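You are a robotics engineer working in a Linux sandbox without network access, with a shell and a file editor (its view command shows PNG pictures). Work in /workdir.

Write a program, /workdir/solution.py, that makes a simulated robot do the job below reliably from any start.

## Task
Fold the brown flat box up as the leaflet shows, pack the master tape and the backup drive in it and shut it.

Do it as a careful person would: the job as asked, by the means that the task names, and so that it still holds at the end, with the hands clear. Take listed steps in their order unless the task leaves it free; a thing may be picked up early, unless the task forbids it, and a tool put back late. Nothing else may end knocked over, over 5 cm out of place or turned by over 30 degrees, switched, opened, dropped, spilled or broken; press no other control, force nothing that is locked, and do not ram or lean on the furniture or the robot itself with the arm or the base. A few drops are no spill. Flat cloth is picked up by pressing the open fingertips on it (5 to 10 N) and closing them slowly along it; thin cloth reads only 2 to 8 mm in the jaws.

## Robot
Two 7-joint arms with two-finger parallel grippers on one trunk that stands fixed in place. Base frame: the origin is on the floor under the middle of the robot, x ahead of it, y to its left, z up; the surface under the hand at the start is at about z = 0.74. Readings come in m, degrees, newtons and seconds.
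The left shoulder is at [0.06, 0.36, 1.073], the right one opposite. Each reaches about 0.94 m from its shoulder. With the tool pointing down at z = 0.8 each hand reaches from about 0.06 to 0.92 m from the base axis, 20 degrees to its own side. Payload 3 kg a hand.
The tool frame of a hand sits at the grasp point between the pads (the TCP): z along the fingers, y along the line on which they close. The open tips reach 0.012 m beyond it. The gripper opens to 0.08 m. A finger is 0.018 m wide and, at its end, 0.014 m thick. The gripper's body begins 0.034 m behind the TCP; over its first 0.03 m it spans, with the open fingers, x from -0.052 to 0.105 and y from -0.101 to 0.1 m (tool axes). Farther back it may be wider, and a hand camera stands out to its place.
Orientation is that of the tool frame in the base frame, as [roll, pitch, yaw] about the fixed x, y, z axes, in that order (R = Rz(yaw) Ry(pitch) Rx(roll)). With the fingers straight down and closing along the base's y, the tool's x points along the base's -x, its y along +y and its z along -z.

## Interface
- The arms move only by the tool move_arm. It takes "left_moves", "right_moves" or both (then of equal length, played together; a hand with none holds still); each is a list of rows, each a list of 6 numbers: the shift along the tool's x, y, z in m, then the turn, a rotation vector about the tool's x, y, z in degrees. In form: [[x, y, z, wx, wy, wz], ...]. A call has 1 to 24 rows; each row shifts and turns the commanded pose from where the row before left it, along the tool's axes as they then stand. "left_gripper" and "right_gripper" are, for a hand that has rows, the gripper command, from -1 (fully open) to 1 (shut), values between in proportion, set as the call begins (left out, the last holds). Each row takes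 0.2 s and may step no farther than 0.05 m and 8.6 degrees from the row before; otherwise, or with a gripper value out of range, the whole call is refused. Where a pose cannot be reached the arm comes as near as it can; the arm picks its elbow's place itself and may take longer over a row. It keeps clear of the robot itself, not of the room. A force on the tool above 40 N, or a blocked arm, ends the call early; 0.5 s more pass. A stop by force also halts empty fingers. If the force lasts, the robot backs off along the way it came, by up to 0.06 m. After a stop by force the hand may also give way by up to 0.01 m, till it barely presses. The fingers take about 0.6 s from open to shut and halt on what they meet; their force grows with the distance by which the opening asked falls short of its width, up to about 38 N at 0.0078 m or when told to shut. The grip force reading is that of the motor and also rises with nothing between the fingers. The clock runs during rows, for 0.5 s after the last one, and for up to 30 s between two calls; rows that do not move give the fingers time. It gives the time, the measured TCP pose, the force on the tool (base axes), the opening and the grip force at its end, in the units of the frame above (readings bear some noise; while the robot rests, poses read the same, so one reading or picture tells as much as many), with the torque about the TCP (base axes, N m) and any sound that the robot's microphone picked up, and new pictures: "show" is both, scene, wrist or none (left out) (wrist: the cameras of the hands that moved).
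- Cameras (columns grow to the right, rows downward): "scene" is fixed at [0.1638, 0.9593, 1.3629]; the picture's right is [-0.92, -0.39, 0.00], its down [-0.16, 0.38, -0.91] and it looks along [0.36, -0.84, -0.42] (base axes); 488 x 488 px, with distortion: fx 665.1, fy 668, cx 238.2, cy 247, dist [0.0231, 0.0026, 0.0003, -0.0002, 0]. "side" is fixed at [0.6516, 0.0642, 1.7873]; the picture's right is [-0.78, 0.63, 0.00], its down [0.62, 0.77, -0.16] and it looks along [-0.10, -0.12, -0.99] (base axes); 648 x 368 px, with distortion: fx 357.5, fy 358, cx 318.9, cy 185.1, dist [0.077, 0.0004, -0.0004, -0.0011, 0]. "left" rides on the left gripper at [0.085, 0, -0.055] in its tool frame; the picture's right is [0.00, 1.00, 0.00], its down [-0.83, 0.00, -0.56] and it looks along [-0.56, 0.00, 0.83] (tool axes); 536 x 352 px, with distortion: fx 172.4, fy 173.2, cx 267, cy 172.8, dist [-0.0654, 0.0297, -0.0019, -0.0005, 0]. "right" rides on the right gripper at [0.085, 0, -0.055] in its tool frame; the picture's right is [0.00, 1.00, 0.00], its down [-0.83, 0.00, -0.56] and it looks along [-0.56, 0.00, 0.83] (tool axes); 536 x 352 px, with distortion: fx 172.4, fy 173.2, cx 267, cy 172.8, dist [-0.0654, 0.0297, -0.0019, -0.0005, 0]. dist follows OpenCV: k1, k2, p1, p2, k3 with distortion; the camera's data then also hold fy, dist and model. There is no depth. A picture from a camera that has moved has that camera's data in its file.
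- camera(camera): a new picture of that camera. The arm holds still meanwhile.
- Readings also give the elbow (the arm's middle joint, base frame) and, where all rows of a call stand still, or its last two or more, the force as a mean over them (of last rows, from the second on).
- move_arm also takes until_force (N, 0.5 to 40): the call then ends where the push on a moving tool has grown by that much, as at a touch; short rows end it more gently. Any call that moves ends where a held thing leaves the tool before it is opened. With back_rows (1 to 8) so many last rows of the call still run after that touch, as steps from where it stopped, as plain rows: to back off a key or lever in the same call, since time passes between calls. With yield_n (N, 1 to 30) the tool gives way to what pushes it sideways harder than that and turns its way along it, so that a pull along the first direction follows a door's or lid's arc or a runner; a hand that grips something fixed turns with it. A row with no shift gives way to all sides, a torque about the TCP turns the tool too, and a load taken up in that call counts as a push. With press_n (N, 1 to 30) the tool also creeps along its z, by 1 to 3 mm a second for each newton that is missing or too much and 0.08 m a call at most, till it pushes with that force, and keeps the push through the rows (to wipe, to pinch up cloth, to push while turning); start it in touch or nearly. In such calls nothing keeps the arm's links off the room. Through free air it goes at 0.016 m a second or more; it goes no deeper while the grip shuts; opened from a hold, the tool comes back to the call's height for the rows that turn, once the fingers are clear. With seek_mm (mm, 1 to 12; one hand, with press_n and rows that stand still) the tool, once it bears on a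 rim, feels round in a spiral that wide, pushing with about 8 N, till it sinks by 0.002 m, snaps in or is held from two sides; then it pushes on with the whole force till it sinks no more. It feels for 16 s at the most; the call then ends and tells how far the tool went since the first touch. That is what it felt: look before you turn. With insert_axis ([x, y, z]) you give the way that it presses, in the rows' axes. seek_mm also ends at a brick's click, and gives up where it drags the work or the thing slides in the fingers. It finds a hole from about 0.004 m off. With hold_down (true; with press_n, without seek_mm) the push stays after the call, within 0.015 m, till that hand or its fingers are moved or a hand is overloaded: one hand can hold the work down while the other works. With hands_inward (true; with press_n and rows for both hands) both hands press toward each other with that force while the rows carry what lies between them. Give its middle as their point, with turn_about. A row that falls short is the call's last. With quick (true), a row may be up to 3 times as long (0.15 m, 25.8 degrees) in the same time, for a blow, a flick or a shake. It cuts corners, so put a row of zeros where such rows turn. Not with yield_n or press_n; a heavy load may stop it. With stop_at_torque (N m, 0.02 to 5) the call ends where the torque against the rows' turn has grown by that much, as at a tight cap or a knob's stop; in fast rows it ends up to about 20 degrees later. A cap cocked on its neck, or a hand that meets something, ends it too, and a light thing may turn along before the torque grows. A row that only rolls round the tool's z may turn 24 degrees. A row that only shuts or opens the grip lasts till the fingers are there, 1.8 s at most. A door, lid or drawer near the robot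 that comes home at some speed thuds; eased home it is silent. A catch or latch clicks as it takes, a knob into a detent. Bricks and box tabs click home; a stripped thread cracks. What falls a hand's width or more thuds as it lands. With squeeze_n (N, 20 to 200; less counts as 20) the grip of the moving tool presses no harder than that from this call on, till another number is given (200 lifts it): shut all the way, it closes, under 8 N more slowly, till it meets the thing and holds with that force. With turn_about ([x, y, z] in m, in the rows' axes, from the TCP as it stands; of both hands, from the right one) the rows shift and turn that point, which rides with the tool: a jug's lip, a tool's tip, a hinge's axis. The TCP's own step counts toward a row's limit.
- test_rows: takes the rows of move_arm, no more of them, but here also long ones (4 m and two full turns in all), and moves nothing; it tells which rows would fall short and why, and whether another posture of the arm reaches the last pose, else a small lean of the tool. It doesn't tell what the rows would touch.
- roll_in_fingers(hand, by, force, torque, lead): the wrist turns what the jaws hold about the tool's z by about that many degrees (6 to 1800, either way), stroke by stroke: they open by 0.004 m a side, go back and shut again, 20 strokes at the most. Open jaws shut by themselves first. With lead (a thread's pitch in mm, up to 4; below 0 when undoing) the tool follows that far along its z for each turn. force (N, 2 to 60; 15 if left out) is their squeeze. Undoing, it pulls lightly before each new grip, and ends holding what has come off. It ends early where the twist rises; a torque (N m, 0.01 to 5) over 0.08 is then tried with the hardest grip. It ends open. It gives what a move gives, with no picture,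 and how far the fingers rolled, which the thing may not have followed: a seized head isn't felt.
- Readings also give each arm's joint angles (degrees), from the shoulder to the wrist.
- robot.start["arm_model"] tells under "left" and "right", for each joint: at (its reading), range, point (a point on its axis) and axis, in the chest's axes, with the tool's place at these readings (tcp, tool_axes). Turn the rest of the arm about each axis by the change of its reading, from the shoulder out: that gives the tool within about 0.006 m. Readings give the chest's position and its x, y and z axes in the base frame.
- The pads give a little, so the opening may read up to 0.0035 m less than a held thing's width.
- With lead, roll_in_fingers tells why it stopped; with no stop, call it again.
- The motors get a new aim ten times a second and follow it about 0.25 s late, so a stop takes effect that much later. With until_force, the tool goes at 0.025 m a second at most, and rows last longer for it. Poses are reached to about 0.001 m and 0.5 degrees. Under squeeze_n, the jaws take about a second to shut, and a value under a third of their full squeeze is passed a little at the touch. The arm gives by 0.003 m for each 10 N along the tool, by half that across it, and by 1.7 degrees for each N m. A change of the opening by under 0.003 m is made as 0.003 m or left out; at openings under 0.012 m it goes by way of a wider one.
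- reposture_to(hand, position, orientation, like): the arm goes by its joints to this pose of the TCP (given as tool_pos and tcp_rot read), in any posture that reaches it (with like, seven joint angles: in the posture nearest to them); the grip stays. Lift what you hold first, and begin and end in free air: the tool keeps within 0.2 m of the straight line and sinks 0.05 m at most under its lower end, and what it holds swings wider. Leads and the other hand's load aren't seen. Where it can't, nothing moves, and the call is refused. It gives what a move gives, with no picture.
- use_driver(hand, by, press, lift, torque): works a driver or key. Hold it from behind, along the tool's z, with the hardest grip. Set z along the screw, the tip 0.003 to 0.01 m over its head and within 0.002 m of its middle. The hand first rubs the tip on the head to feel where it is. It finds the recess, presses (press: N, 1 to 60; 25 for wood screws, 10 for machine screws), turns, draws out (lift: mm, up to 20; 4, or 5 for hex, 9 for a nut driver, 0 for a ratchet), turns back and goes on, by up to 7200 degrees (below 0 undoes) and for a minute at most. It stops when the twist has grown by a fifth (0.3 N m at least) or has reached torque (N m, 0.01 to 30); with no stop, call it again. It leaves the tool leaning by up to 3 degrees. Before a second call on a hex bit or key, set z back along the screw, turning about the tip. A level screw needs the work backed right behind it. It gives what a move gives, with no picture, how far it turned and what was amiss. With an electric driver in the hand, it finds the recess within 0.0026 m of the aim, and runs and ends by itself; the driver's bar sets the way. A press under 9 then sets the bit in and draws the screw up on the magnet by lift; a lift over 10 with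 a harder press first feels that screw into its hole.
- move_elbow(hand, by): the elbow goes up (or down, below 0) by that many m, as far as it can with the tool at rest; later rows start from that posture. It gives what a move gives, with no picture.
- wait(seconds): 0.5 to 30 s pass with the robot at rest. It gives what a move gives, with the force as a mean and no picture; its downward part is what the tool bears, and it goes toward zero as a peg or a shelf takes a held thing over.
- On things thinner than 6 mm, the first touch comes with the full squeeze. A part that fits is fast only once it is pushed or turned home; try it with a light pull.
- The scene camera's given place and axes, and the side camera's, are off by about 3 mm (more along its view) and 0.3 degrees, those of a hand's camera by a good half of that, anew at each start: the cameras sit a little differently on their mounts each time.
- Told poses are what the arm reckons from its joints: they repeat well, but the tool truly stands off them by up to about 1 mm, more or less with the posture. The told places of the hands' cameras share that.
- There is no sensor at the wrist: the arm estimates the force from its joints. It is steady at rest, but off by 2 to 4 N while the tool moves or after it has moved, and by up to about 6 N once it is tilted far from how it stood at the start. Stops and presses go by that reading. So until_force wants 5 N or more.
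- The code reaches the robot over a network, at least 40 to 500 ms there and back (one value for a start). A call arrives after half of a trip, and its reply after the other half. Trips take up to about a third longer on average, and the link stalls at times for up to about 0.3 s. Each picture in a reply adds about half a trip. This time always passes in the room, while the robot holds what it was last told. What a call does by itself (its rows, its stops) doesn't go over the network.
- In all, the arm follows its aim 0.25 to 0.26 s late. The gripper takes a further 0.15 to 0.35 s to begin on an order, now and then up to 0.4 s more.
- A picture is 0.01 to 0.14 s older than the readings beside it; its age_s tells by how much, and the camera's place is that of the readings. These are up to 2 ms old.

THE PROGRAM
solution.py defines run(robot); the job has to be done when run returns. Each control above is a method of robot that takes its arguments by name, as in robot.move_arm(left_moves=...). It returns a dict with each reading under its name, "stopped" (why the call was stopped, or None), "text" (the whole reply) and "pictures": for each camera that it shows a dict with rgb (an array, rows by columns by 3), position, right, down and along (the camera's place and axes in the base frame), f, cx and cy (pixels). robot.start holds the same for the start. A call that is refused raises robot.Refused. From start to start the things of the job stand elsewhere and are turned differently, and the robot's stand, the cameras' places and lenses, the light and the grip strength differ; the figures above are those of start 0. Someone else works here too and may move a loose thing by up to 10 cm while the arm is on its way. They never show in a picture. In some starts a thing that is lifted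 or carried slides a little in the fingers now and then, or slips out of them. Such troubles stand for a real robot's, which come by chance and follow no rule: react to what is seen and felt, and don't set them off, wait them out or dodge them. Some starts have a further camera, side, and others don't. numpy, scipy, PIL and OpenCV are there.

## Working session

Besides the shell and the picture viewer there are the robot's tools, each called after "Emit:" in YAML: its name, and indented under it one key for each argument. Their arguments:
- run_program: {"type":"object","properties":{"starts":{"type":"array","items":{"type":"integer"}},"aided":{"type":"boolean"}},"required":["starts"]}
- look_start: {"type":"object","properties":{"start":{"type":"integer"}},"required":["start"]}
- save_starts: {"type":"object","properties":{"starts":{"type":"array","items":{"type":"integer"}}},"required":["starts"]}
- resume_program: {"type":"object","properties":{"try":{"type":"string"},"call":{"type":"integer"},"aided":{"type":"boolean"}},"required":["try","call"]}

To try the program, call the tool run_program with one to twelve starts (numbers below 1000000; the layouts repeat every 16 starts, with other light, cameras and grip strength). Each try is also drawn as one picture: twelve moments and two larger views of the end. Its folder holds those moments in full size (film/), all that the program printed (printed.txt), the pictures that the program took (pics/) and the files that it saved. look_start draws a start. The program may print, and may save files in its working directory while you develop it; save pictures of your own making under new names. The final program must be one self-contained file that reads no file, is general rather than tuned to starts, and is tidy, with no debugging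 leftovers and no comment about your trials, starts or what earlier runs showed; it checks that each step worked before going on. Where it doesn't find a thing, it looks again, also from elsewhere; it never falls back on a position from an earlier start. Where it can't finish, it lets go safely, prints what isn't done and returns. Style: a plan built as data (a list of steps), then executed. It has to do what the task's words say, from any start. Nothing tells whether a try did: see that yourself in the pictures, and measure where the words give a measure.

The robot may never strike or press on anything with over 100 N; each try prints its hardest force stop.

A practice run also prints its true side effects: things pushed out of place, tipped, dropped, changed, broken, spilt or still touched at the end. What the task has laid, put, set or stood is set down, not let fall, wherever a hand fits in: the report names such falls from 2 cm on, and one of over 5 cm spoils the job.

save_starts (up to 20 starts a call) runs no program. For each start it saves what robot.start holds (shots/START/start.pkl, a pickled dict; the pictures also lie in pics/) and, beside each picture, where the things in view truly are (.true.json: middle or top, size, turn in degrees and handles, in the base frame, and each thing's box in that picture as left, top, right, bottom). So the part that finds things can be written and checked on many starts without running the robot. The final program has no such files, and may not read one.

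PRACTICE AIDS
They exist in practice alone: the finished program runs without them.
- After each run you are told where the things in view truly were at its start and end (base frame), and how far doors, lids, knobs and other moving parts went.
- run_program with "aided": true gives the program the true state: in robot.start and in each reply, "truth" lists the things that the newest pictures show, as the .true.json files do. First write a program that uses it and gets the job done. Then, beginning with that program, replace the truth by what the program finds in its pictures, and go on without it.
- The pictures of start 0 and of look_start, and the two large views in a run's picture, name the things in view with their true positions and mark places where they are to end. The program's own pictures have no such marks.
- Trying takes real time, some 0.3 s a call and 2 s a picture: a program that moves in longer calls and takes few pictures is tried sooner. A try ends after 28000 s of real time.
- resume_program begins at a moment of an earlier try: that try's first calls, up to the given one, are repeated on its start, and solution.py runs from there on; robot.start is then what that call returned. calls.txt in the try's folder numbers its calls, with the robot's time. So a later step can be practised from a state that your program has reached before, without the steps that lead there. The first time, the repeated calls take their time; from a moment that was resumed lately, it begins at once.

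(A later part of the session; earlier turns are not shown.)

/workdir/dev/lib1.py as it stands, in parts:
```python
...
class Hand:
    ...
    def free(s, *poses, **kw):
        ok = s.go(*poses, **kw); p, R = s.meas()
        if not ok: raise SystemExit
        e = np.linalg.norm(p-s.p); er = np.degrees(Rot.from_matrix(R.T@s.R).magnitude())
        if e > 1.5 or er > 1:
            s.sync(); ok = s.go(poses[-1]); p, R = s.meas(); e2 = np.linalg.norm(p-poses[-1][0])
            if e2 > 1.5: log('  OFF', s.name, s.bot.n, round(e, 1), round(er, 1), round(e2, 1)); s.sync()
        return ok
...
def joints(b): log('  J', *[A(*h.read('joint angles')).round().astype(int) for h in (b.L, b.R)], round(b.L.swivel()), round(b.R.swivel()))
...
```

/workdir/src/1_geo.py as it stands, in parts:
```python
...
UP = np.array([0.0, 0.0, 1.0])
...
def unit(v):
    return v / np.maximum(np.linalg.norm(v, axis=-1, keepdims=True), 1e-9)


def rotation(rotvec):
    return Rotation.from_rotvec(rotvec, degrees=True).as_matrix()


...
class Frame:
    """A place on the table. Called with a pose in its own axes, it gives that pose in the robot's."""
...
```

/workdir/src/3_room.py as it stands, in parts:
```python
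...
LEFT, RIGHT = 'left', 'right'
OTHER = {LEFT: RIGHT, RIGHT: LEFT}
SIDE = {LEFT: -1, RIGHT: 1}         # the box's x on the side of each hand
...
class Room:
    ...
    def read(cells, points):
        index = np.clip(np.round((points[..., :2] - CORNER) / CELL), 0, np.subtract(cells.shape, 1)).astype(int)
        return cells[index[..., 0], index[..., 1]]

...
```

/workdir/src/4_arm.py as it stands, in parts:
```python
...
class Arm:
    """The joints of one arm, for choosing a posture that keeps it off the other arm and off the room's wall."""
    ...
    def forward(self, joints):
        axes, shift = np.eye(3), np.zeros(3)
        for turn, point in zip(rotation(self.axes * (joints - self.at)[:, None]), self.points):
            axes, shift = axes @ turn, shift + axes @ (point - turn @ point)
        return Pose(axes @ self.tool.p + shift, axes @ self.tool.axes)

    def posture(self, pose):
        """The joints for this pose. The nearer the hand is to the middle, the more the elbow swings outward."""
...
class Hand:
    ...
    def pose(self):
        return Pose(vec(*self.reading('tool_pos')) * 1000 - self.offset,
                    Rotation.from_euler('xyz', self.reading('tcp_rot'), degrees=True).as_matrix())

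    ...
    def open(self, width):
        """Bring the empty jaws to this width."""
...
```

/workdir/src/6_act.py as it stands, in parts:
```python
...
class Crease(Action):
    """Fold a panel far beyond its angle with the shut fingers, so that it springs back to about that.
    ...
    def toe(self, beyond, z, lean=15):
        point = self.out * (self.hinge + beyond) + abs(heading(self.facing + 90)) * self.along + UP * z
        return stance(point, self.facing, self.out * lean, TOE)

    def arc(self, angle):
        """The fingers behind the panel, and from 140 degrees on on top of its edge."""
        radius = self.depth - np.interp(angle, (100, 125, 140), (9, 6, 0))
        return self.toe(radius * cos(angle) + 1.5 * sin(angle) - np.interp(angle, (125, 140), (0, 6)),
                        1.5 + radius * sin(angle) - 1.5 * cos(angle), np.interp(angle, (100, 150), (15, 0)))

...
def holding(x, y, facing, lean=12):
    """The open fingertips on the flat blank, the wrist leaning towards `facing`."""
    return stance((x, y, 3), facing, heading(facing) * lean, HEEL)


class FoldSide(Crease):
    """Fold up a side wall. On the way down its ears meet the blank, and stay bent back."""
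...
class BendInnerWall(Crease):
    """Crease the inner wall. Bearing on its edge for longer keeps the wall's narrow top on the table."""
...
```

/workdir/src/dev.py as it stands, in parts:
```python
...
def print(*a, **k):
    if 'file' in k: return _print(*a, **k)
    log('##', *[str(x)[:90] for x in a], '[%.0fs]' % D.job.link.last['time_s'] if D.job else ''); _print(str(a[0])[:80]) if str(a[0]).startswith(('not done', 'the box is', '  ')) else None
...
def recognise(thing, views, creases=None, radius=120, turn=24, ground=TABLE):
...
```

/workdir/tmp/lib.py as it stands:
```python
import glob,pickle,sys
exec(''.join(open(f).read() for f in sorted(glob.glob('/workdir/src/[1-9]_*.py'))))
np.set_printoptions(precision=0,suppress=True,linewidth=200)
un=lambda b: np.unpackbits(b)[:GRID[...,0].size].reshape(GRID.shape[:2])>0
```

```bash
cd /workdir; cat > tmp/meet.py <<'E'
import pickle,sys,numpy as np,glob,itertools
src=''.join(open(f).read() for f in sorted(glob.glob('/workdir/src/[1-7]_*.py'))); exec(src)
np.set_printoptions(precision=1,suppress=True,linewidth=200)
S=pickle.load(open('/workdir/shots/0/start.pkl','rb'))
arms={n:Arm(S,n) for n in SIDE}
def chain(arm,j):
    axes,shift=np.eye(3),np.zeros(3); P=[];A=[]
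    for turn,point,ax in zip(rotation(arm.axes*(j-arm.at)[:,None]),arm.points,arm.axes):
        P.append(axes@point+shift); A.append(axes@ax)
        axes,shift=axes@turn,shift+axes@(point-turn@point)
    t=arm.forward(j); return P,A,t
def segs(n,j):
    P,A,t=chain(arms[n],np.array(j)); z=t.axes[:,2]
    return {'upper':(P[0],P[3]),'fore':(P[3],P[5]),'w56':(P[5],P[6]),'w7':(P[6],t.p-z*110),'palm':(t.p-z*62-t.axes[:,1]*70,t.p-z*62+t.axes[:,1]*70)}
def d(a,b):
    u=np.linspace(*a,25);v=np.linspace(*b,25);return np.linalg.norm(u[:,None]-v,axis=2).min()
def load(run):
    f=open('/workdir/runs/%s/joints.pkl'%run,'rb');J={};out=[]
    while 1:
        try: n,h,c,rows,j,p,r,F=pickle.load(f)
        except EOFError: return out
        J[h]=j
        if len(J)==2: out.append((n,h,dict(J)))
def near(J):
    L,R=segs('left',J['left']),segs('right',J['right'])
    return sorted((round(d(L[a],R[b])),a,b) for a in L for b in R)
if __name__=='__main__':
    print(arms['left'].points, arms['left'].tool.p)
    for run,ns in (('101_start12',(143,148,171,176)),('101_start0',(297,300)),('101_start10',(136,137,138,629,630))):
        for n,h,J in load(run):
            if n in ns: print(run,n,h[0],np.round(J['left']).astype(int),np.round(J['right']).astype(int),near(J)[:4])
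    for run in ('101_start12','101_start0','101_start10'):
        best={}
        for n,h,J in load(run):
            for dd,a,b in near(J):
                if dd<best.get((a,b),(999,))[0]: best[a,b]=(dd,n)
        print(run,sorted((v,k) for k,v in best.items())[:9])
E
python3 tmp/meet.py
```

```text
[[ 59.8 360.  332.8]
 [ 59.8 360.  332.8]
 [ 69.8 359.5 648.6]
 [151.8 350.5 646. ]
 [512.9 310.4 497. ]
 [512.9 310.4 497. ]
 [600.4 300.6 390. ]] [600.4 300.5 290. ]
101_start12 143 l [ 21  30  26 132 -35  19  10] [ -3  30  26 142  -2  12 -92] [(138, 'palm', 'palm'), (144, 'palm', 'w56'), (144, 'palm', 'w7'), (152, 'w56', 'w56')]
101_start12 148 l [  8  12  43 136 -13  32  -6] [-10  22  32 144   2  18 -94] [(164, 'palm', 'w56'), (169, 'palm', 'w7'), (174, 'w56', 'w56'), (174, 'w7', 'w56')]
101_start12 171 l [ 22  30  25 133 -35  18  10] [ -1  29  24 142   2  12 -95] [(140, 'palm', 'palm'), (145, 'palm', 'w56'), (145, 'palm', 'w7'), (154, 'w56', 'w56')]
101_start12 176 l [  7  11  44 137 -13  30  -7] [ -7  22  30 144   5  18 -97] [(166, 'palm', 'w56'), (172, 'palm', 'w7'), (175, 'palm', 'fore'), (175, 'w56', 'w56')]
101_start0 297 r [ -1  67  39  77 -35  45 -54] [-11  48  53 119 -39  48  70] [(180, 'palm', 'palm'), (182, 'palm', 'w56'), (182, 'palm', 'w7'), (189, 'fore', 'palm')]
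101_start0 300 r [ -1  67  39  77 -35  45 -54] [ -2  44  41 118 -51  38  79] [(144, 'palm', 'palm'), (155, 'palm', 'w56'), (155, 'palm', 'w7'), (178, 'fore', 'palm')]
101_start10 136 l [ 21  25   7 136  -9  19 -72] [ 11  40  23 123 -31  12 -14] [(118, 'palm', 'palm'), (125, 'palm', 'w56'), (125, 'palm', 'w7'), (132, 'w56', 'palm')]
101_start10 137 l [ 21  27   7 136 -10  18 -72] [ 11  40  23 123 -31  12 -14] [(111, 'palm', 'palm'), (121, 'palm', 'w56'), (121, 'palm', 'w7'), (122, 'w56', 'palm')]
101_start10 138 l [ 18  27   9 136  -8  17 -74] [ 11  40  23 123 -31  12 -14] [(114, 'palm', 'palm'), (122, 'palm', 'w56'), (122, 'palm', 'w7'), (127, 'w56', 'palm')]
101_start10 629 r [  -8   48   34   85  -16   66 -134] [ -8  45  52 110 -67  39  64] [(178, 'palm', 'palm'), (190, 'w56', 'palm'), (191, 'w7', 'palm'), (193, 'palm', 'w56')]
101_start10 630 r [  -8   48   34   85  -16   66 -134] [-19  34  68 109 -51  50  53] [(137, 'fore', 'palm'), (160, 'w56', 'palm'), (187, 'fore', 'w56'), (187, 'fore', 'w7')]
101_start12 [((117, 79), ('palm', 'palm')), ((141, 144), ('palm', 'w56')), ((141, 144), ('palm', 'w7')), ((150, 144), ('w56', 'w56')), ((150, 144), ('w7', 'w56')), ((153, 143), ('w56', 'palm')), ((153, 143), ('w7', 'palm')), ((154, 144), ('w56', 'w7')), ((154, 144), ('w7', 'w7'))]
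101_start0 [((98, 282), ('palm', 'palm')), ((122, 162), ('w56', 'palm')), ((122, 162), ('w7', 'palm')), ((123, 162), ('palm', 'w56')), ((123, 162), ('palm', 'w7')), ((130, 162), ('w56', 'w56')), ((130, 162), ('w56', 'w7')), ((130, 162), ('w7', 'w56')), ((130, 162), ('w7', 'w7'))]
101_start10 [((91, 557), ('palm', 'palm')), ((112, 569), ('palm', 'w56')), ((112, 569), ('palm', 'w7')), ((121, 657), ('w56', 'palm')), ((121, 657), ('w56', 'w56')), ((121, 657), ('w56', 'w7')), ((121, 657), ('w7', 'palm')), ((121, 657), ('w7', 'w56')), ((121, 657), ('w7', 'w7'))]
```

```bash
cd /workdir; cat > tmp/meet2.py <<'E'
from meet import *
def segs2(n,j):
    P,A,t=chain(arms[n],np.array(j)); z=t.axes[:,2]; f=unit(A[4]); f=f*np.sign(f@(P[5]-P[3]))
    o={'fore':(P[5]-f*330,P[5]-f*200),'w56':(P[5],t.p-z*207),'w7':(t.p-z*230,t.p-z*130),'palm':(t.p-z*62-t.axes[:,1]*70,t.p-z*62+t.axes[:,1]*70),'cam':(t.p-z*67+t.axes[:,0]*92,)*2}
    for s in (1,-1): o['b%+d'%s]=(P[5]+s*A[5]*80,P[5]+s*A[5]*80-f*150)
    return o
B=[('101_start12',(143,148,171,176)),('101_start0',(297,300)),('101_start10',(630,))]
rows=[];free={}
for run,ns in B:
    for n,h,J in load(run):
        L,R=segs2('left',J['left']),segs2('right',J['right']); D={(a,b):round(d(L[a],R[b])) for a in L for b in R}
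        if n in ns: rows.append((run,n,D))
        else:
            for k,v in D.items(): free[k]=min(free.get(k,999),v)
for run,n,D in rows: print(run,n,sorted((v-free[k],v,k) for k,v in D.items())[:5])
E
cd tmp; python3 meet2.py
```

```text
101_start12 143 [(2, 105, ('w56', 'b+1')), (4, 103, ('w7', 'b+1')), (4, 217, ('b+1', 'b+1')), (12, 255, ('b+1', 'w56')), (14, 254, ('b+1', 'w7'))]
101_start12 148 [(-8, 107, ('palm', 'b+1')), (-1, 197, ('cam', 'b+1')), (7, 106, ('w7', 'b+1')), (29, 242, ('b+1', 'b+1')), (29, 253, ('w56', 'fore'))]
101_start12 171 [(-1, 102, ('w56', 'b+1')), (-1, 212, ('b+1', 'b+1')), (1, 100, ('w7', 'b+1')), (16, 259, ('b+1', 'w56')), (17, 257, ('b+1', 'w7'))]
101_start12 176 [(-7, 108, ('palm', 'b+1')), (-1, 197, ('cam', 'b+1')), (7, 106, ('w7', 'b+1')), (28, 241, ('b+1', 'b+1')), (29, 132, ('w56', 'b+1'))]
101_start0 297 [(-25, 214, ('fore', 'w7')), (-22, 221, ('fore', 'w56')), (-15, 85, ('b-1', 'w7')), (-14, 87, ('b-1', 'w56')), (3, 246, ('b+1', 'w56'))]
101_start0 300 [(-21, 218, ('fore', 'w7')), (-17, 226, ('fore', 'w56')), (-10, 91, ('b-1', 'w56')), (-9, 91, ('b-1', 'w7')), (5, 248, ('b+1', 'w56'))]
101_start10 630 [(-3, 203, ('fore', 'palm')), (3, 195, ('b-1', 'cam')), (3, 242, ('fore', 'w7')), (4, 247, ('fore', 'w56')), (11, 303, ('fore', 'cam'))]
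```

```bash
cd /workdir/tmp; cat >> meet2.py <<'E'
print({n:a.axes.round(2).tolist() for n,a in arms.items()}, [a.at for a in arms.values()])
for run,n,D in rows: print(run,n,[(v,'%s/%s'%k,free[k]) for v,k in sorted((v,k) for k,v in D.items())[:6]])
E
python3 meet2.py | tail -8
```

```text
{'left': [[0.0, 0.0, -1.0], [0.05, 1.0, 0.0], [-0.03, 0.0, -1.0], [0.11, 0.99, -0.0], [-0.82, 0.09, 0.57], [0.11, 0.99, -0.0], [-0.0, 0.0, 1.0]], 'right': [[0.0, 0.0, 1.0], [-0.2, 0.98, 0.0], [0.08, 0.02, 1.0], [-0.29, 0.96, 0.01], [0.85, 0.26, -0.46], [-0.29, 0.96, 0.0], [-0.0, 0.0, -1.0]]} [array([  2.9,   1.8,   3.5, 122.6,  -0.1,  55.5,   6.4]), array([ 11.5,   4.9,   5.3, 112.6,  -0.5,  62.5,  16.9])]
101_start12 143 [(103, 'w7/b+1', 99), (105, 'w56/b+1', 103), (138, 'palm/palm', 91), (154, 'palm/w7', 113), (156, 'palm/b+1', 115), (163, 'w7/w7', 127)]
101_start12 148 [(106, 'w7/b+1', 99), (107, 'palm/b+1', 115), (133, 'w56/b+1', 103), (167, 'palm/w7', 113), (175, 'palm/w56', 134), (182, 'w7/w56', 131)]
101_start12 171 [(100, 'w7/b+1', 99), (102, 'w56/b+1', 103), (140, 'palm/palm', 91), (155, 'palm/b+1', 115), (156, 'palm/w7', 113), (166, 'w7/w7', 127)]
101_start12 176 [(106, 'w7/b+1', 99), (108, 'palm/b+1', 115), (132, 'w56/b+1', 103), (170, 'palm/w7', 113), (175, 'palm/w56', 134), (184, 'w7/w56', 131)]
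101_start0 297 [(85, 'b-1/w7', 100), (87, 'b-1/w56', 101), (150, 'b-1/b-1', 124), (167, 'b-1/palm', 80), (174, 'w56/w7', 141), (175, 'w56/w56', 143)]
101_start0 300 [(91, 'b-1/w56', 101), (91, 'b-1/w7', 100), (140, 'b-1/b-1', 124), (144, 'palm/palm', 91), (155, 'b-1/palm', 80), (169, 'palm/w7', 113)]
101_start10 630 [(92, 'b-1/palm', 80), (121, 'b-1/w7', 100), (153, 'b-1/w56', 101), (160, 'w56/palm', 141), (195, 'b-1/cam', 192), (203, 'fore/palm', 206)]
```

```bash
cd /workdir/tmp; cat > sw.py <<'E'
from meet import *
def swivel(n,j):
    P,A,t=chain(arms[n],np.array(j)); S,E,W=P[0],P[3],P[5]; u=unit(W-S); up=unit(UP-u*u[2]); out=np.cross(up,u)*-SIDE[n]
    return np.degrees(np.arctan2((E-S)@out,(E-S)@up)),E,t.p
if __name__=='__main__':
  for run,a,b in (('101_start12',126,150),('101_start0',281,300),('101_start10',608,631),('101_start10',525,560)):
    f=open('/workdir/runs/%s/joints.pkl'%run,'rb'); o=[]
    while 1:
        try: n,h,c,rows,j,p,r,F=pickle.load(f)
        except EOFError: break
        if a<=n<=b: s,E,t=swivel(h,j); o.append('%d%s%s:%.0f(z%.0f)'%(n,h[0],'F' if c[0]=='r' else '',s,t[2]))
    print(run,*o)
E
python3 sw.py
```

```text
101_start12 127lF:-33(z331) 128l:6(z128) 129rF:-12(z330) 130r:5(z131) 132l:6(z128) 133r:13(z25) 134r:13(z17) 135r:13(z16) 136r:13(z16) 137r:13(z16) 138l:8(z13) 139l:9(z12) 140l:10(z43) 141l:9(z56) 142l:4(z15) 143l:13(z42) 144l:13(z47) 145l:12(z97) 146r:13(z17) 147r:12(z60) 148l:8(z167) 149l:-3(z166) 150l:-18(z331)
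101_start0 282rF:-16(z330) 283r:16(z128) 284lF:36(z329) 285l:37(z129) 287r:16(z128) 288l:36(z24) 289l:36(z16) 290l:36(z16) 291l:36(z15) 292l:36(z15) 293l:36(z15) 294r:28(z13) 295r:28(z12) 296r:28(z12) 297r:37(z52) 298r:22(z49) 299r:23(z14) 300r:28(z35)
101_start10 609lF:21(z331) 610l:22(z127) 611rF:34(z130) 613r:34(z130) 614r:35(z25) 615r:35(z17) 616r:35(z18) 617r:35(z17) 618r:35(z17) 619r:35(z16) 620r:35(z15) 621l:18(z13) 622l:18(z13) 623l:18(z40) 624l:19(z56) 625l:22(z15) 626l:22(z38) 627l:25(z58) 628l:24(z128) 629r:33(z131) 630r:32(z277) 631l:23(z330)
101_start10 525r:-20(z56) 526r:-18(z15) 527r:-25(z54) 528r:-24(z75) 529r:-25(z127) 530l:19(z130) 531l:13(z331) 532lF:-12(z343) 533r:-25(z130) 534rF:30(z182) 536r:26(z330) 537rF:-13(z342) 538rF:-15(z330) 539r:8(z142) 540lF:10(z331) 541l:16(z131) 543r:8(z142) 544l:17(z24) 545l:17(z16) 546l:18(z15) 547l:18(z15) 548l:17(z15) 549l:17(z14) 550r:10(z42) 551r:10(z65) 552r:10(z62) 553r:10(z61) 554r:10(z57) 555r:8(z51) 556r:16(z44) 557r:19(z38) 558r:19(z37) 559r:19(z36) 560r:19(z34)
```

```bash
cd /workdir/tmp; cat > meet3.py <<'E'
from sw import *
import functools
def segs2(n,j):
    P,A,t=chain(arms[n],np.array(j)); z=t.axes[:,2]; f=unit(A[4]); f=f*np.sign(f@(P[5]-P[3])); s=SIDE[n]
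    return [(P[5],t.p-z*207),(t.p-z*230,t.p-z*130),(t.p-z*62-t.axes[:,1]*70,t.p-z*62+t.axes[:,1]*70)],(P[5]+s*A[5]*80,P[5]+s*A[5]*80-f*150)
def ik(n,pose,sw):
    arm=arms[n]; g=arm.posture(pose)
    def m(j):
        t=arm.forward(j); return np.r_[t.p-pose.p,3*Rotation.from_matrix(t.axes.T@pose.axes).as_rotvec(degrees=True),(swivel(n,j)[0]-sw)/5]
    return least_squares(m,g,bounds=(arm.least,arm.most),max_nfev=20).x
def clear(a,b): return min(min(d(a[1],s) for s in b[0]),min(d(b[1],s) for s in a[0]))
if __name__=='__main__':
  acts=[FoldSide(LEFT),FoldSide(RIGHT),BendInnerWall(),Crease(LEFT, 'flap', -30, (48, 72), holding(0, 165, -90, 18), 118),Crease(LEFT, 'left wing', 195, (85, 106), holding(55, 195, 0), 165, 14)]
  for a in acts:
    print(a.name)
    for place in ((420,-60,-70),(420,0,-90),(420,0,-110),(560,0,-70),(560,0,-90),(560,0,-110)):
        F=Frame(*place); o=[]
        for sl,sr in ((15,15),(40,40),(60,40),(60,55)):
            s={LEFT:sl,RIGHT:sr}; jh=ik(OTHER[a.hand],F(a.hold),s[OTHER[a.hand]]); H=segs2(OTHER[a.hand],jh)
            js=[ik(a.hand,F(p),s[a.hand]) for p in (a.arc(a.peak),a.toe(0,60,a.rising[-1][1]))]
            jr=js[0] if a.hand==RIGHT else jh
            o.append('%4d(e%4d)'%(min(clear(H,segs2(a.hand,j)) for j in js),swivel(RIGHT,jr)[1][1]))
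        print('  ',place,*o)
E
time python3 meet3.py
```

```text
left side
   (420, -60, -70)  106(e-331)  177(e-460)  177(e-460)  185(e-508)
   (420, 0, -90)  195(e-323)  227(e-428)  227(e-428)  230(e-480)
   (420, 0, -110)  230(e-322)  246(e-430)  250(e-430)  250(e-483)
   (560, 0, -70)  116(e-329)  145(e-391)  145(e-391)  159(e-432)
   (560, 0, -90)  163(e-336)  193(e-408)  193(e-408)  202(e-451)
   (560, 0, -110)  210(e-333)  227(e-416)  233(e-416)  233(e-462)
right side
   (420, -60, -70)  229(e-344)  244(e-457)  244(e-457)  246(e-496)
   (420, 0, -90)  200(e-304)  227(e-407)  230(e-407)  230(e-457)
   (420, 0, -110)  140(e-296)  183(e-398)  194(e-398)  194(e-446)
   (560, 0, -70)  213(e-319)  227(e-396)  227(e-396)  232(e-438)
   (560, 0, -90)  164(e-317)  192(e-395)  204(e-395)  204(e-439)
   (560, 0, -110)  115(e-315)  145(e-389)  161(e-389)  161(e-433)
inner wall
   (420, -60, -70)  174(e-322)  187(e-432)  194(e-432)  195(e-487)
   (420, 0, -90)  111(e-279)  132(e-358)  145(e-358)  145(e-405)
   (420, 0, -110)   37(e-248)   87(e-267)  102(e-267)  102(e-269)
   (560, 0, -70)   95(e-310)  139(e-386)  153(e-386)  153(e-431)
   (560, 0, -90)   63(e-304)   91(e-364)  105(e-364)  105(e-407)
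   (560, 0, -110)   12(e-286)   47(e-340)   64(e-340)   64(e-380)
flap
   (420, -60, -70)  102(e-308)  121(e-369)  135(e-369)  135(e-410)
   (420, 0, -90)   73(e-296)   85(e-353)   94(e-353)   94(e-392)
   (420, 0, -110)   66(e-310)   65(e-383)   66(e-383)   66(e-425)
   (560, 0, -70)   76(e-232)   84(e-285)   88(e-285)   88(e-309)
   (560, 0, -90)   32(e-255)   35(e-314)   37(e-314)   37(e-340)
   (560, 0, -110)   19(e-287)   16(e-346)   15(e-346)   15(e-377)
left wing
   (420, -60, -70)  143(e-324)  168(e-383)  168(e-383)  180(e-422)
   (420, 0, -90)  165(e-297)  207(e-397)  207(e-397)  215(e-438)
   (420, 0, -110)  171(e-343)  187(e-449)  195(e-449)  195(e-496)
   (560, 0, -70)  119(e-230)  134(e-250)  134(e-250)  140(e-256)
   (560, 0, -90)  146(e-277)  176(e-333)  176(e-333)  185(e-356)
   (560, 0, -110)  133(e-318)  144(e-400)  149(e-400)  149(e-433)
real	0m18.611s
user	0m18.624s
sys	0m0.103s
```

```bash
cd /workdir/tmp; cat replay.py | cut -c1-200; python3 replay.py ../runs/101_start10/look_0315_box.pkl ../runs/101_start10/look_0355_box.pkl
```

```text
import sys; sys.path.insert(0,'/workdir/tmp')
from reroom import *
np.set_printoptions(precision=1, suppress=True, linewidth=200)
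def load(f):
    L=pickle.load(open(f,'rb')); t=new_box() if L['name']=='box' else new_goods(L['name']); t.state=dict(L['state']); return L,t,views_of(L)
def show(t,s,v,ground=TABLE):
    im=np.ascontiguousarray(np.asarray(v.picture['rgb'])[...,::-1]); k=1.5; im=cv2.resize(im,None,fx=k,fy=k,interpolation=cv2.INTER_CUBIC)
    e=find_edges(t,s,v,np.ones(len(t.names),bool),2,ground); q=e.strength*np.exp(-(e.offset/1.8)**2)
    for p,w in zip(v.pixels(t.rim(s,e.which)[0]),q): cv2.circle(im,tuple(((p+.5)*k-.5).round().astype(int)),1,(0,int(255*w),int(255*(1-w))),-1)
    return im
def err(L,s):
    T=L['truth']
    if 'x' not in T: return ''
    dy=wrap(s['yaw']-T['yaw']) if L['name']=='box' else wrap(2*(s['yaw']-T['yaw']))/2
    return str(vec(s['x']-T['x'],s['y']-T['y'],dy))+' '.join(' %s %.0f/%.0f'%(k,s[k],T.get(k,-99)) for k in L['creases'] or {})
if __name__=='__main__':
    ims=[]
    for f in sys.argv[1:]:
        L,t,vs=load(f); s,q=recognise(t,vs,L['creases'],L['radius'],L['turn'],L['ground']); print(f[5:],'q%.2f'%q,err(L,s),'was q%.2f'%L['q'])
        ims+=[show(t,s,v,L['ground']) for v in vs]
    ims+=[ims[0]*0]*(len(ims)%2)
    cv2.imwrite('/workdir/tmp/a.png',np.vstack([np.hstack(ims[i:i+2]) for i in range(0,min(len(ims),6),2)]))
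ns/101_start10/look_0315_box.pkl q0.92 [ 0.5 -0.5  0. ] left back ear 6/83 was q0.92
ns/101_start10/look_0355_box.pkl q0.93 [ 0.8 -0.7 -0.2] left back ear 88/88 was q0.93
```

View /workdir/tmp/a.png

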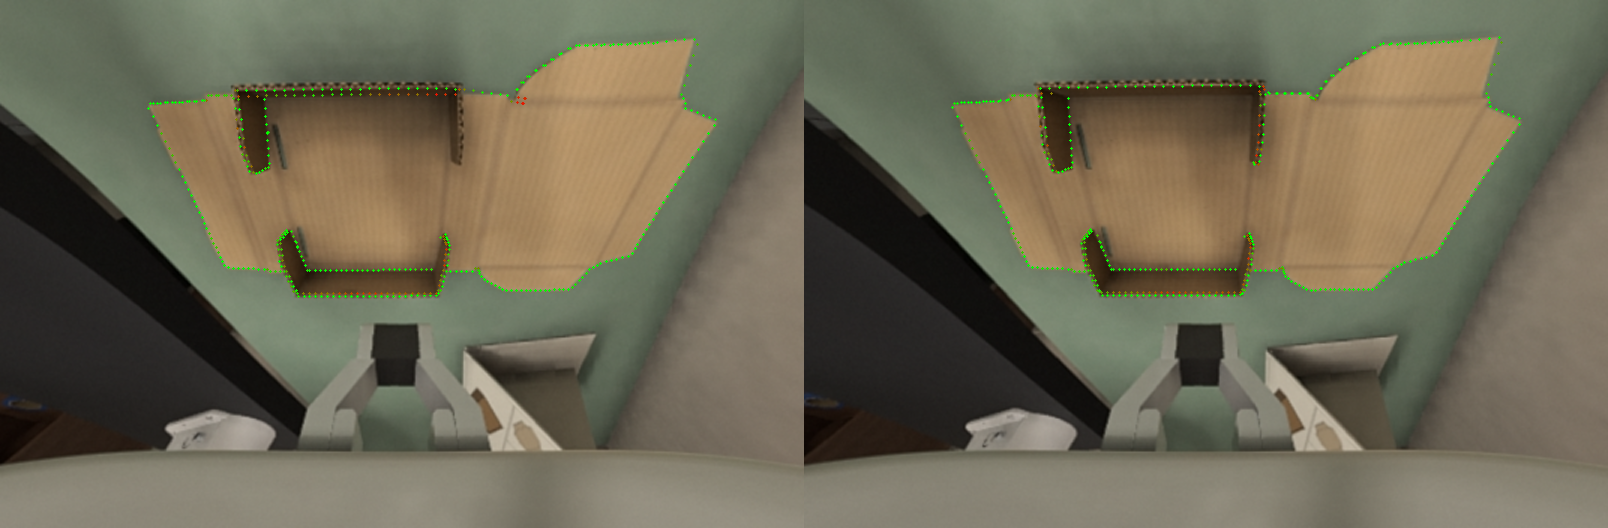

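```bash
cd /workdir/tmp; cat reroom.py | head -20 | cut -c1-200; cat > evalc.py <<'E'
import sys,glob,os,multiprocessing as mp
from replay import *
def job(f):
    try:
        L,t,vs=load(f)
        if not L['creases'] or any(k not in L['truth'] for k in L['creases']): return None
        s,q=recognise(t,vs,L['creases'],L['radius'],L['turn'],L['ground'])
        return f[8:],len(vs),q,[(k,round(s[k]),round(L['truth'][k]),round(L['got'][k])) for k in L['creases']]
    except Exception as e: return None
if __name__=='__main__':
    fs=[f for p in sys.argv[1:] for f in sorted(glob.glob('../runs/%s*/look*box.pkl'%p))]
    with mp.Pool(2) as P: R=[r for r in P.map(job,fs) if r]
    print(len(R),'looks')
    for f,n,q,e in R:
        if any(abs(a-b)>7 or abs(c-b)>7 for k,a,b,c in e): print(f[:-8],n,'q%.2f'%q,*['%s %d/%d(was %d)'%x for x in e])
E
export OMP_NUM_THREADS=1; time python3 evalc.py 097 098 099 100 101
```

```text
import sys; sys.path.insert(0,'/workdir/tmp')
from maps import *
def views_of(L):
    vs=[]
    for (pic,tool,op),mount,tc in L['views']:
        l=Lens(); l.mount=mount; l.table_colour=tc
        if abs(pic['position'][2])<3: pic={**pic,'position':vec(*pic['position'])*1000-UP*740}; tool=(tool[0]-UP*740,tool[1])
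        vs.append(View({**pic,'rgb':cv2.imdecode(pic['rgb'],1)},l,Pose(*tool),op))
    return vs
def reroom(d):
    snaps=sorted(glob.glob(d+'/snap*')); S=pickle.load(open(snaps[1],'rb')); 
    L=pickle.load(open(d+'/look_%04d_box.pkl'%S['n'],'rb')); vs=views_of(L)
    for s in (S['box'],*S['goods'].values()): s['z']=0
    if S['room']['shoulders']['left'][2]>700: 1/0
    box=new_box(); box.state=S['box']; goods={k:new_goods(k) for k in GOODS}
    for k in goods: goods[k].state=S['goods'][k]
    r=Room(vs,box,goods.values(),S['room']['shoulders']); return S,r,box,goods,vs
if __name__=='__main__':
    ims=[]
    for d in sys.argv[2:]:
49 looks
101_start0/look_0332 2 q0.70 front wall 80/0(was 80)
101_start0/look_0382 2 q0.70 front wall 80/-1(was 80)
101_start0/look_0398 2 q0.70 front wall 79/-1(was 79)
101_start0/look_0448 2 q0.71 front wall 80/-1(was 80)
101_start10/look_0315 1 q0.92 left back ear 6/83(was 6)
101_start10/look_0335 1 q0.93 left back ear 7/86(was 7)
101_start10/look_0535 1 q0.89 front wall 48/40(was 48)
101_start10/look_0638 2 q0.91 flap 53/0(was 53)
101_start10/look_0740 1 q0.87 back wall 27/33(was 27) lid 19/11(was 19)
101_start10/look_0840 2 q0.91 back wall 29/35(was 29) lid 23/15(was 23)
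101_start10/look_0875 2 q0.69 back wall 104/35(was 104) lid 76/15(was 76)
101_start12/look_0158 2 q0.82 left side 70/0(was 70)
real	0m41.401s
user	1m5.837s
sys	0m2.240s
```

```bash
cd /workdir/tmp; python3 replay.py ../runs/101_start0/look_0332_box.pkl ../runs/101_start12/look_0158_box.pkl; cd ..; R=101 S=0 W=150 ./L 296 | head -24
```

```text
ns/101_start0/look_0332_box.pkl q0.70 [ 0.  -1.  -0.3] front wall 80/-0 was q0.70
ns/101_start12/look_0158_box.pkl q0.82 [-0.3 -2.1  0.2] left side 70/0 was q0.82
== runs/101_start0
297 TXT right hand out of reach, approached as far as the arm can: row 5 (row 5: the arm would meet the other arm; short by 0.009 m and 6.0 degrees)
300 TXT right hand out of reach, approached as far as the arm can: row 23 (row 23: the arm would meet the other arm; short by 0.005 m and 0.0 degrees)
308 see box 1 [592 4 -95] q0.91 err [-0.7 0.7 0 ] IW 70/71 
308 -> crease the inner wall OK
308 ## raise the front wall [585s]
313 see box 1 [593 3 -95] q0.83 err [-0.2 0.4 -0.1] 
320 STOP in row 4 (right hand): the force on the tool passed its limit at 40 N (the readings are from after the stop); the commanded pose is now the m
320 ## the right hand stopped in row 4 (right hand): the force on the tool passed its limit at [608s]
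332 see box 2 [598 1 -95] q0.70 err [0 -1 -0.3] FW 80/-0 
332 ## raise the front wall [631s]
337 see box 1 [550 6 -95] q0.43 err [-47.8 4.2 -0.1] FW 80/-1 
343 see box 2 [598 1 -95] q0.70 err [0.2 -1.2 -0.2] FW 80/-1 
348 see box 1 [550 6 -95] q0.44 err [-47.9 4 -0.3] FW 80/-1 
354 see box 2 [598 1 -95] q0.70 err [0.3 -1.2 -0.3] FW 80/-1 
359 see box 1 [550 7 -95] q0.43 err [-48.1 4.6 -0.4] FW 80/-1 
365 see box 2 [598 1 -95] q0.70 err [0.3 -1 -0.3] FW 80/-1 
370 see box 1 [550 6 -95] q0.45 err [-48 4.5 -0.3] FW 80/-1 
376 see box 2 [599 1 -95] q0.70 err [0.6 -1.1 -0.2] FW 80/-1 
376 ## the box does not stay where it is [721s]
382 see box 2 [598 1 -95] q0.70 err [-0 -1.3 -0.3] FW 80/-1 
382 ## raise the front wall [736s]
387 see box 1 [550 6 -95] q0.42 err [-48.2 4.5 -0.5] FW 80/-1 
391 REFUSED reposture_to was refused: it found no way there; nothing moved
```

View /workdir/tmp/a.png

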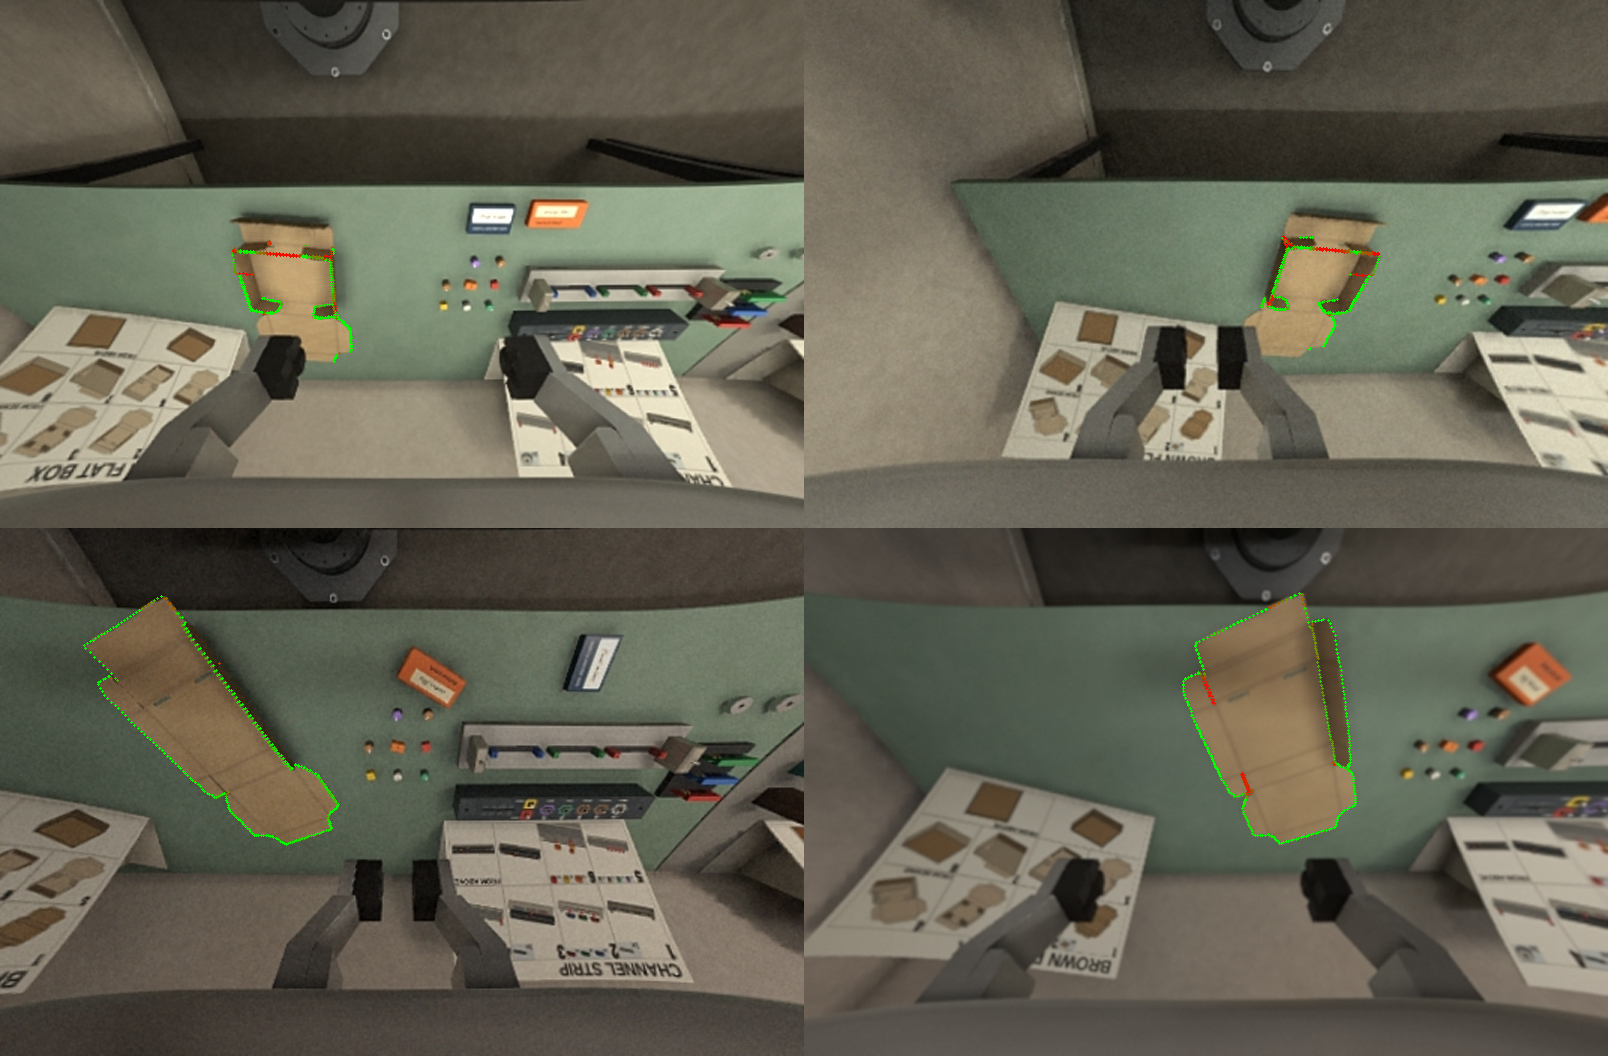

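```bash
cd /workdir/tmp; cat dry.py | cut -c1-260; cat ed.py
```

```text
# dry.py [-v] layouts...   (layout>=100: random variation of layout%100)
import os; os.environ['OMP_NUM_THREADS']=os.environ['OPENBLAS_NUM_THREADS']='1'
exec(open('/workdir/tmp/lib.py').read())
cv2.setNumThreads(1)
V='-v' in sys.argv
def fk(arm,q):
    A,s,P,X=np.eye(3),np.zeros(3),[],[]
    for T,p,a in zip(rotation(arm.axes*(q-arm.at)[:,None]),arm.points,arm.axes):
        P.append(A@p+s); X.append(A@a); A,s=A@T,s+A@(p-T@p)
    return Pose(A@arm.tool.p+s,A@arm.tool.axes),np.array(P),np.array(X)
def ik(arm,q,pose):
    lo,hi=arm.rng; free=np.ones(7)
    for _ in range(16):
        t,P,X=fk(arm,q); e=np.r_[pose.p-t.p,300*Rotation.from_matrix(pose.axes@t.axes.T).as_rotvec()]
        if np.linalg.norm(e)<.5: break
        J=np.r_[np.cross(X,t.p-P).T,300*X.T]*free; d=np.degrees(J.T@np.linalg.solve(J@J.T+400*np.eye(6),e)); q=q+d/max(1,abs(d).max()/6); free*=(q>lo)&(q<hi); q=np.clip(q,lo,hi)
    return q,np.linalg.norm(e)
def balls(arm,q):
    t,P,X=fk(arm,q); z=t.axes[:,2]; f=P[4]-384*X[4]*np.sign(X[4]@(P[4]-P[3]))
    seg=[(P[0],P[2],62,6),(P[3]-50*X[3],P[3]+50*X[3],62,3),(f,P[4],58,9),(P[5]-40*X[5],P[5]+40*X[5],55,3),(t.p-250*z,t.p-120*z,48,4),(t.p+t.axes@(0,-75,-62),t.p+t.axes@(0,75,-62),30,5)]
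    return np.concatenate([np.c_[np.linspace(a,b,n),np.full(n,r)] for a,b,r,n in seg]+[[[*(t.p+t.axes@(92,0,-67)),20],[*(t.p+t.axes@(0,47,4)),10],[*(t.p+t.axes@(0,-47,4)),10]]])
class Fake:
    class Refused(Exception): pass
    def __init__(s,start):
        s.start=start; s.arm={n:Arm(start,n) for n in SIDE}; s.q={n:vec(*start[n+'_joint angles']) for n in SIDE}; s.w={n:80 for n in SIDE}; s.worst={}; s.job=None; s.step='survey'; s.n=0
        for n,a in s.arm.items(): a.rng=vec(*start['arm_model'][n]['range']).T
        s.pose={n:fk(s.arm[n],s.q[n])[0] for n in SIDE}; s.B={n:balls(s.arm[n],s.q[n]) for n in SIDE}
    def note(s,k,v,n):
        if k=='ik' and s.worst.get((s.step,k),(9,))[0]<-4: return
        if v<s.worst.get((s.step,k),(1e9,))[0]: s.worst[s.step,k]=(v,n[0],s.n,np.r_[s.pose[n].p,tool_angles(s.pose[n].axes,FACING[n]),s.q[n]])
    def check(s,n):
        b=s.B[n]=balls(s.arm[n],s.q[n]); o=s.B[OTHER[n]]
        s.note('arm',(np.linalg.norm(b[:,None,:3]-o[:,:3],axis=2)-b[:,None,3]-o[:,3]).min(),n)
        s.note('wall',(b[:,1]-b[:,3]).min()-s.wall-10,n)
        m=(b[:,2]-b[:,3]<np.where(b[:,1]>0,130,268))&(b[:,0]-b[:,3]>230)
        s.note('tall',(Room.read(s.tall,b[m])-b[m,3]).min(initial=99),n)
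        m=(b[:,2]-b[:,3]<22)&(b[:,0]>230)
        s.note('low',(Room.read(s.low,b[m])-b[m,3]).min(initial=99),n)
    def reply(s):
        s.n+=1; r=dict(stopped=None,text='heard click click')
        for n,p in s.pose.items(): r.update({n+'_tool_pos':(p.p+UP*740)/1000,n+'_tcp_rot':Rotation.from_matrix(p.axes).as_euler('xyz',degrees=True),n+'_grip_width':s.w[n]/1000,n+'_force':s.force})
        return r
    force=np.zeros(3)
    def move_arm(s,**k):
        for i in range(max(len(k.get(n+'_moves',())) for n in SIDE)):
            for n in SIDE:
                if n+'_gripper' in k: s.w[n]=(1-k[n+'_gripper'])*40
                if n+'_moves' not in k: continue
                r=vec(*k[n+'_moves'][i]); p=s.pose[n]
                assert np.linalg.norm(r[:3])<=.05 and np.linalg.norm(r[3:])<=8.6 and i<24,'row too long'
                if not r.any(): continue
                s.pose[n]=Pose(p.p+p.axes@r[:3]*1000,p.axes@rotation(r[3:])); s.q[n],e=ik(s.arm[n],s.q[n],s.pose[n]); s.note('ik',10 if e<2 else -e,n); s.check(n)
        return s.reply()
    def reposture_to(s,hand,position,orientation,like):
        s.pose[hand]=Pose(vec(*position)*1000-UP*740,Rotation.from_euler('xyz',orientation,degrees=True).as_matrix()); q,e=ik(s.arm[hand],vec(*like),s.pose[hand]); s.note('ik',10 if e<2 else -e,hand)
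        step=s.step; s.step+='~'
        for s.q[hand] in np.linspace(s.q[hand],q,10)[1:]: s.check(hand)
        s.step=step; s.check(hand); return s.reply()
def one(k):
    out=[]; g=globals(); g['print']=lambda *a: out.append('!'+str(a[0]).strip()) if str(a[0]).startswith('  ') else None
    S=pickle.load(open(f'/workdir/rooms/{k%100}.pkl','rb')); R=Fake(pickle.load(open(f'/workdir/shots/{k%100}/start.pkl','rb'))); rm=S['room']; fl,ft=un(rm['fixed_low']),un(rm['fixed_tall'])
    rm['shoulders']={n:a.points[0] for n,a in R.arm.items()}
    for t in (S['box'],*S['goods'].values()): t['z']=0
    if k>=100:
        rng=np.random.default_rng(k); S['box']['x']+=rng.uniform(-25,25); S['box']['y']+=rng.uniform(0,30); S['box']['yaw']+=rng.uniform(-12,12)
        for t in S['goods'].values(): t['yaw']=rng.uniform(0,360); t['y']+=rng.uniform(0,30); t['x']+=rng.uniform(-20,20)
    R.wall=rm['wall']; R.tall=distances(ft); R.low=distances(fl); job=R.job=Job(R); plan=make_plan(); cur=[None]
    def survey(self,job):
        for p in SURVEY[:2]:
            for n,q in p.items(): job.travel(job.hands[n],q)
        job.room=Room.__new__(Room); job.room.__dict__.update(rm); job.room.fixed_low,job.room.fixed_tall=fl,ft; job.room.mind(); job.box.state=S['box']; self.finished=True
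        for n,t in S['goods'].items(): job.goods[n].state=t
    Survey.run=survey; Hand.view=lambda s: None; Hand.bear=lambda s,f: None; Hand.correct=lambda s,e: None; Hand.touch=lambda s,d=0: s.shift(-UP*8)
    def grasp(s,f):
        R.w[s.name]=cur[0].size.width if f==30 else 3; s.stay(1); return s.opening
    Hand.grasp=grasp
    def believe(s,t,v,creases=None,*a,**k):
        for c in creases or {}:
            if c in cur[0].goal and not cur[0].done(job) and R.step!='slide': t.state[c]={'inner wall':78,'front wall':38,'flap':58}.get(c,95 if 'wing' in c else 84 if 'ear' in c else 89)
        return True
    Job.believe=believe
    def cal(self,job):
        for n in job.hands:
            for p in self.poses: job.approach({n:p})
        self.finished=True
    Calibrate.run=cal
    slide=Job.slide
    def sl(s,goal):
        st=R.step; R.step='slide'; a=s.box.place; slide(s,goal); R.step=st; out.append('%s>%d,%d,%d'%(cur[1:] and cur[1]+1,*s.box.place[:2],wrap(s.box.place[2])))
    Job.slide=sl
    for i,s in enumerate(plan):
        def f(job,i=i,s=s,run=s.action.run):
            cur[:]=s.action,i; m=job.room.margins(needs_of([s],job.box)[0],job.box.place[None])[0] if s.action.stances else [0]; out.extend(['(%d:%s%d)'%(i,'LTER'[np.argmin(m)],min(m))] if min(m)<-1 else []); R.step=str(i); R.force=job.box.frame.axes@s.action.
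        s.action.run=f
    if os.environ.get('X'): exec(os.environ['X'],{**g,**locals()})
    left=execute(job,plan[:int(os.environ.get('N',99))]); R.step='end'; job.let_go()
    lim=dict(arm=float(os.environ.get('A',5)),wall=15,tall=5,low=0,ik=0)
    bad=['%s:%s%d%s%s'%(st,kd,v[0],v[1],'%s\n    '%v[3].round().astype(int).tolist() if V else '') for (st,kd),v in R.worst.items() if v[0]<lim[kd] and kd in os.environ.get('K',kd)]
    return '%d n%d %s%s\n     %s'%(k,R.n,' '.join(out),' LEFT '+left[0].title if left else '',' '.join(bad)[:int(os.environ.get('W',700)) if V else 170])
if __name__=='__main__':
    from multiprocessing import Pool
    ks=[int(a) for a in sys.argv[1:] if a[0]!='-'] or sorted(int(f[:-4]) for f in os.listdir('/workdir/rooms'))
    with Pool(min(os.cpu_count(),len(ks)),maxtasksperchild=1) as P:
        for r in P.imap(one,ks): sys.stdout.write(r+'\n')
import sys
def sub(f,*pairs):
    p='/workdir/src/'+f if not f.startswith('/') else f
    import glob; p=glob.glob(p+'*')[0]; s=open(p).read()
    for a,b in zip(pairs[::2],pairs[1::2]):
        if a not in s: print('MISSING in',f,':',a[:70]); continue
        s=s.replace(a,b)
    open(p,'w').write(s)
def between(f,a,b,new):
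    import glob; p=glob.glob(('' if f[0]=='/' else '/workdir/src/')+f+'*')[0]; s=open(p).read(); i=s.index(a); j=s.index(b,i) if b else len(s)
    open(p,'w').write(s[:i]+new+s[j:])
```

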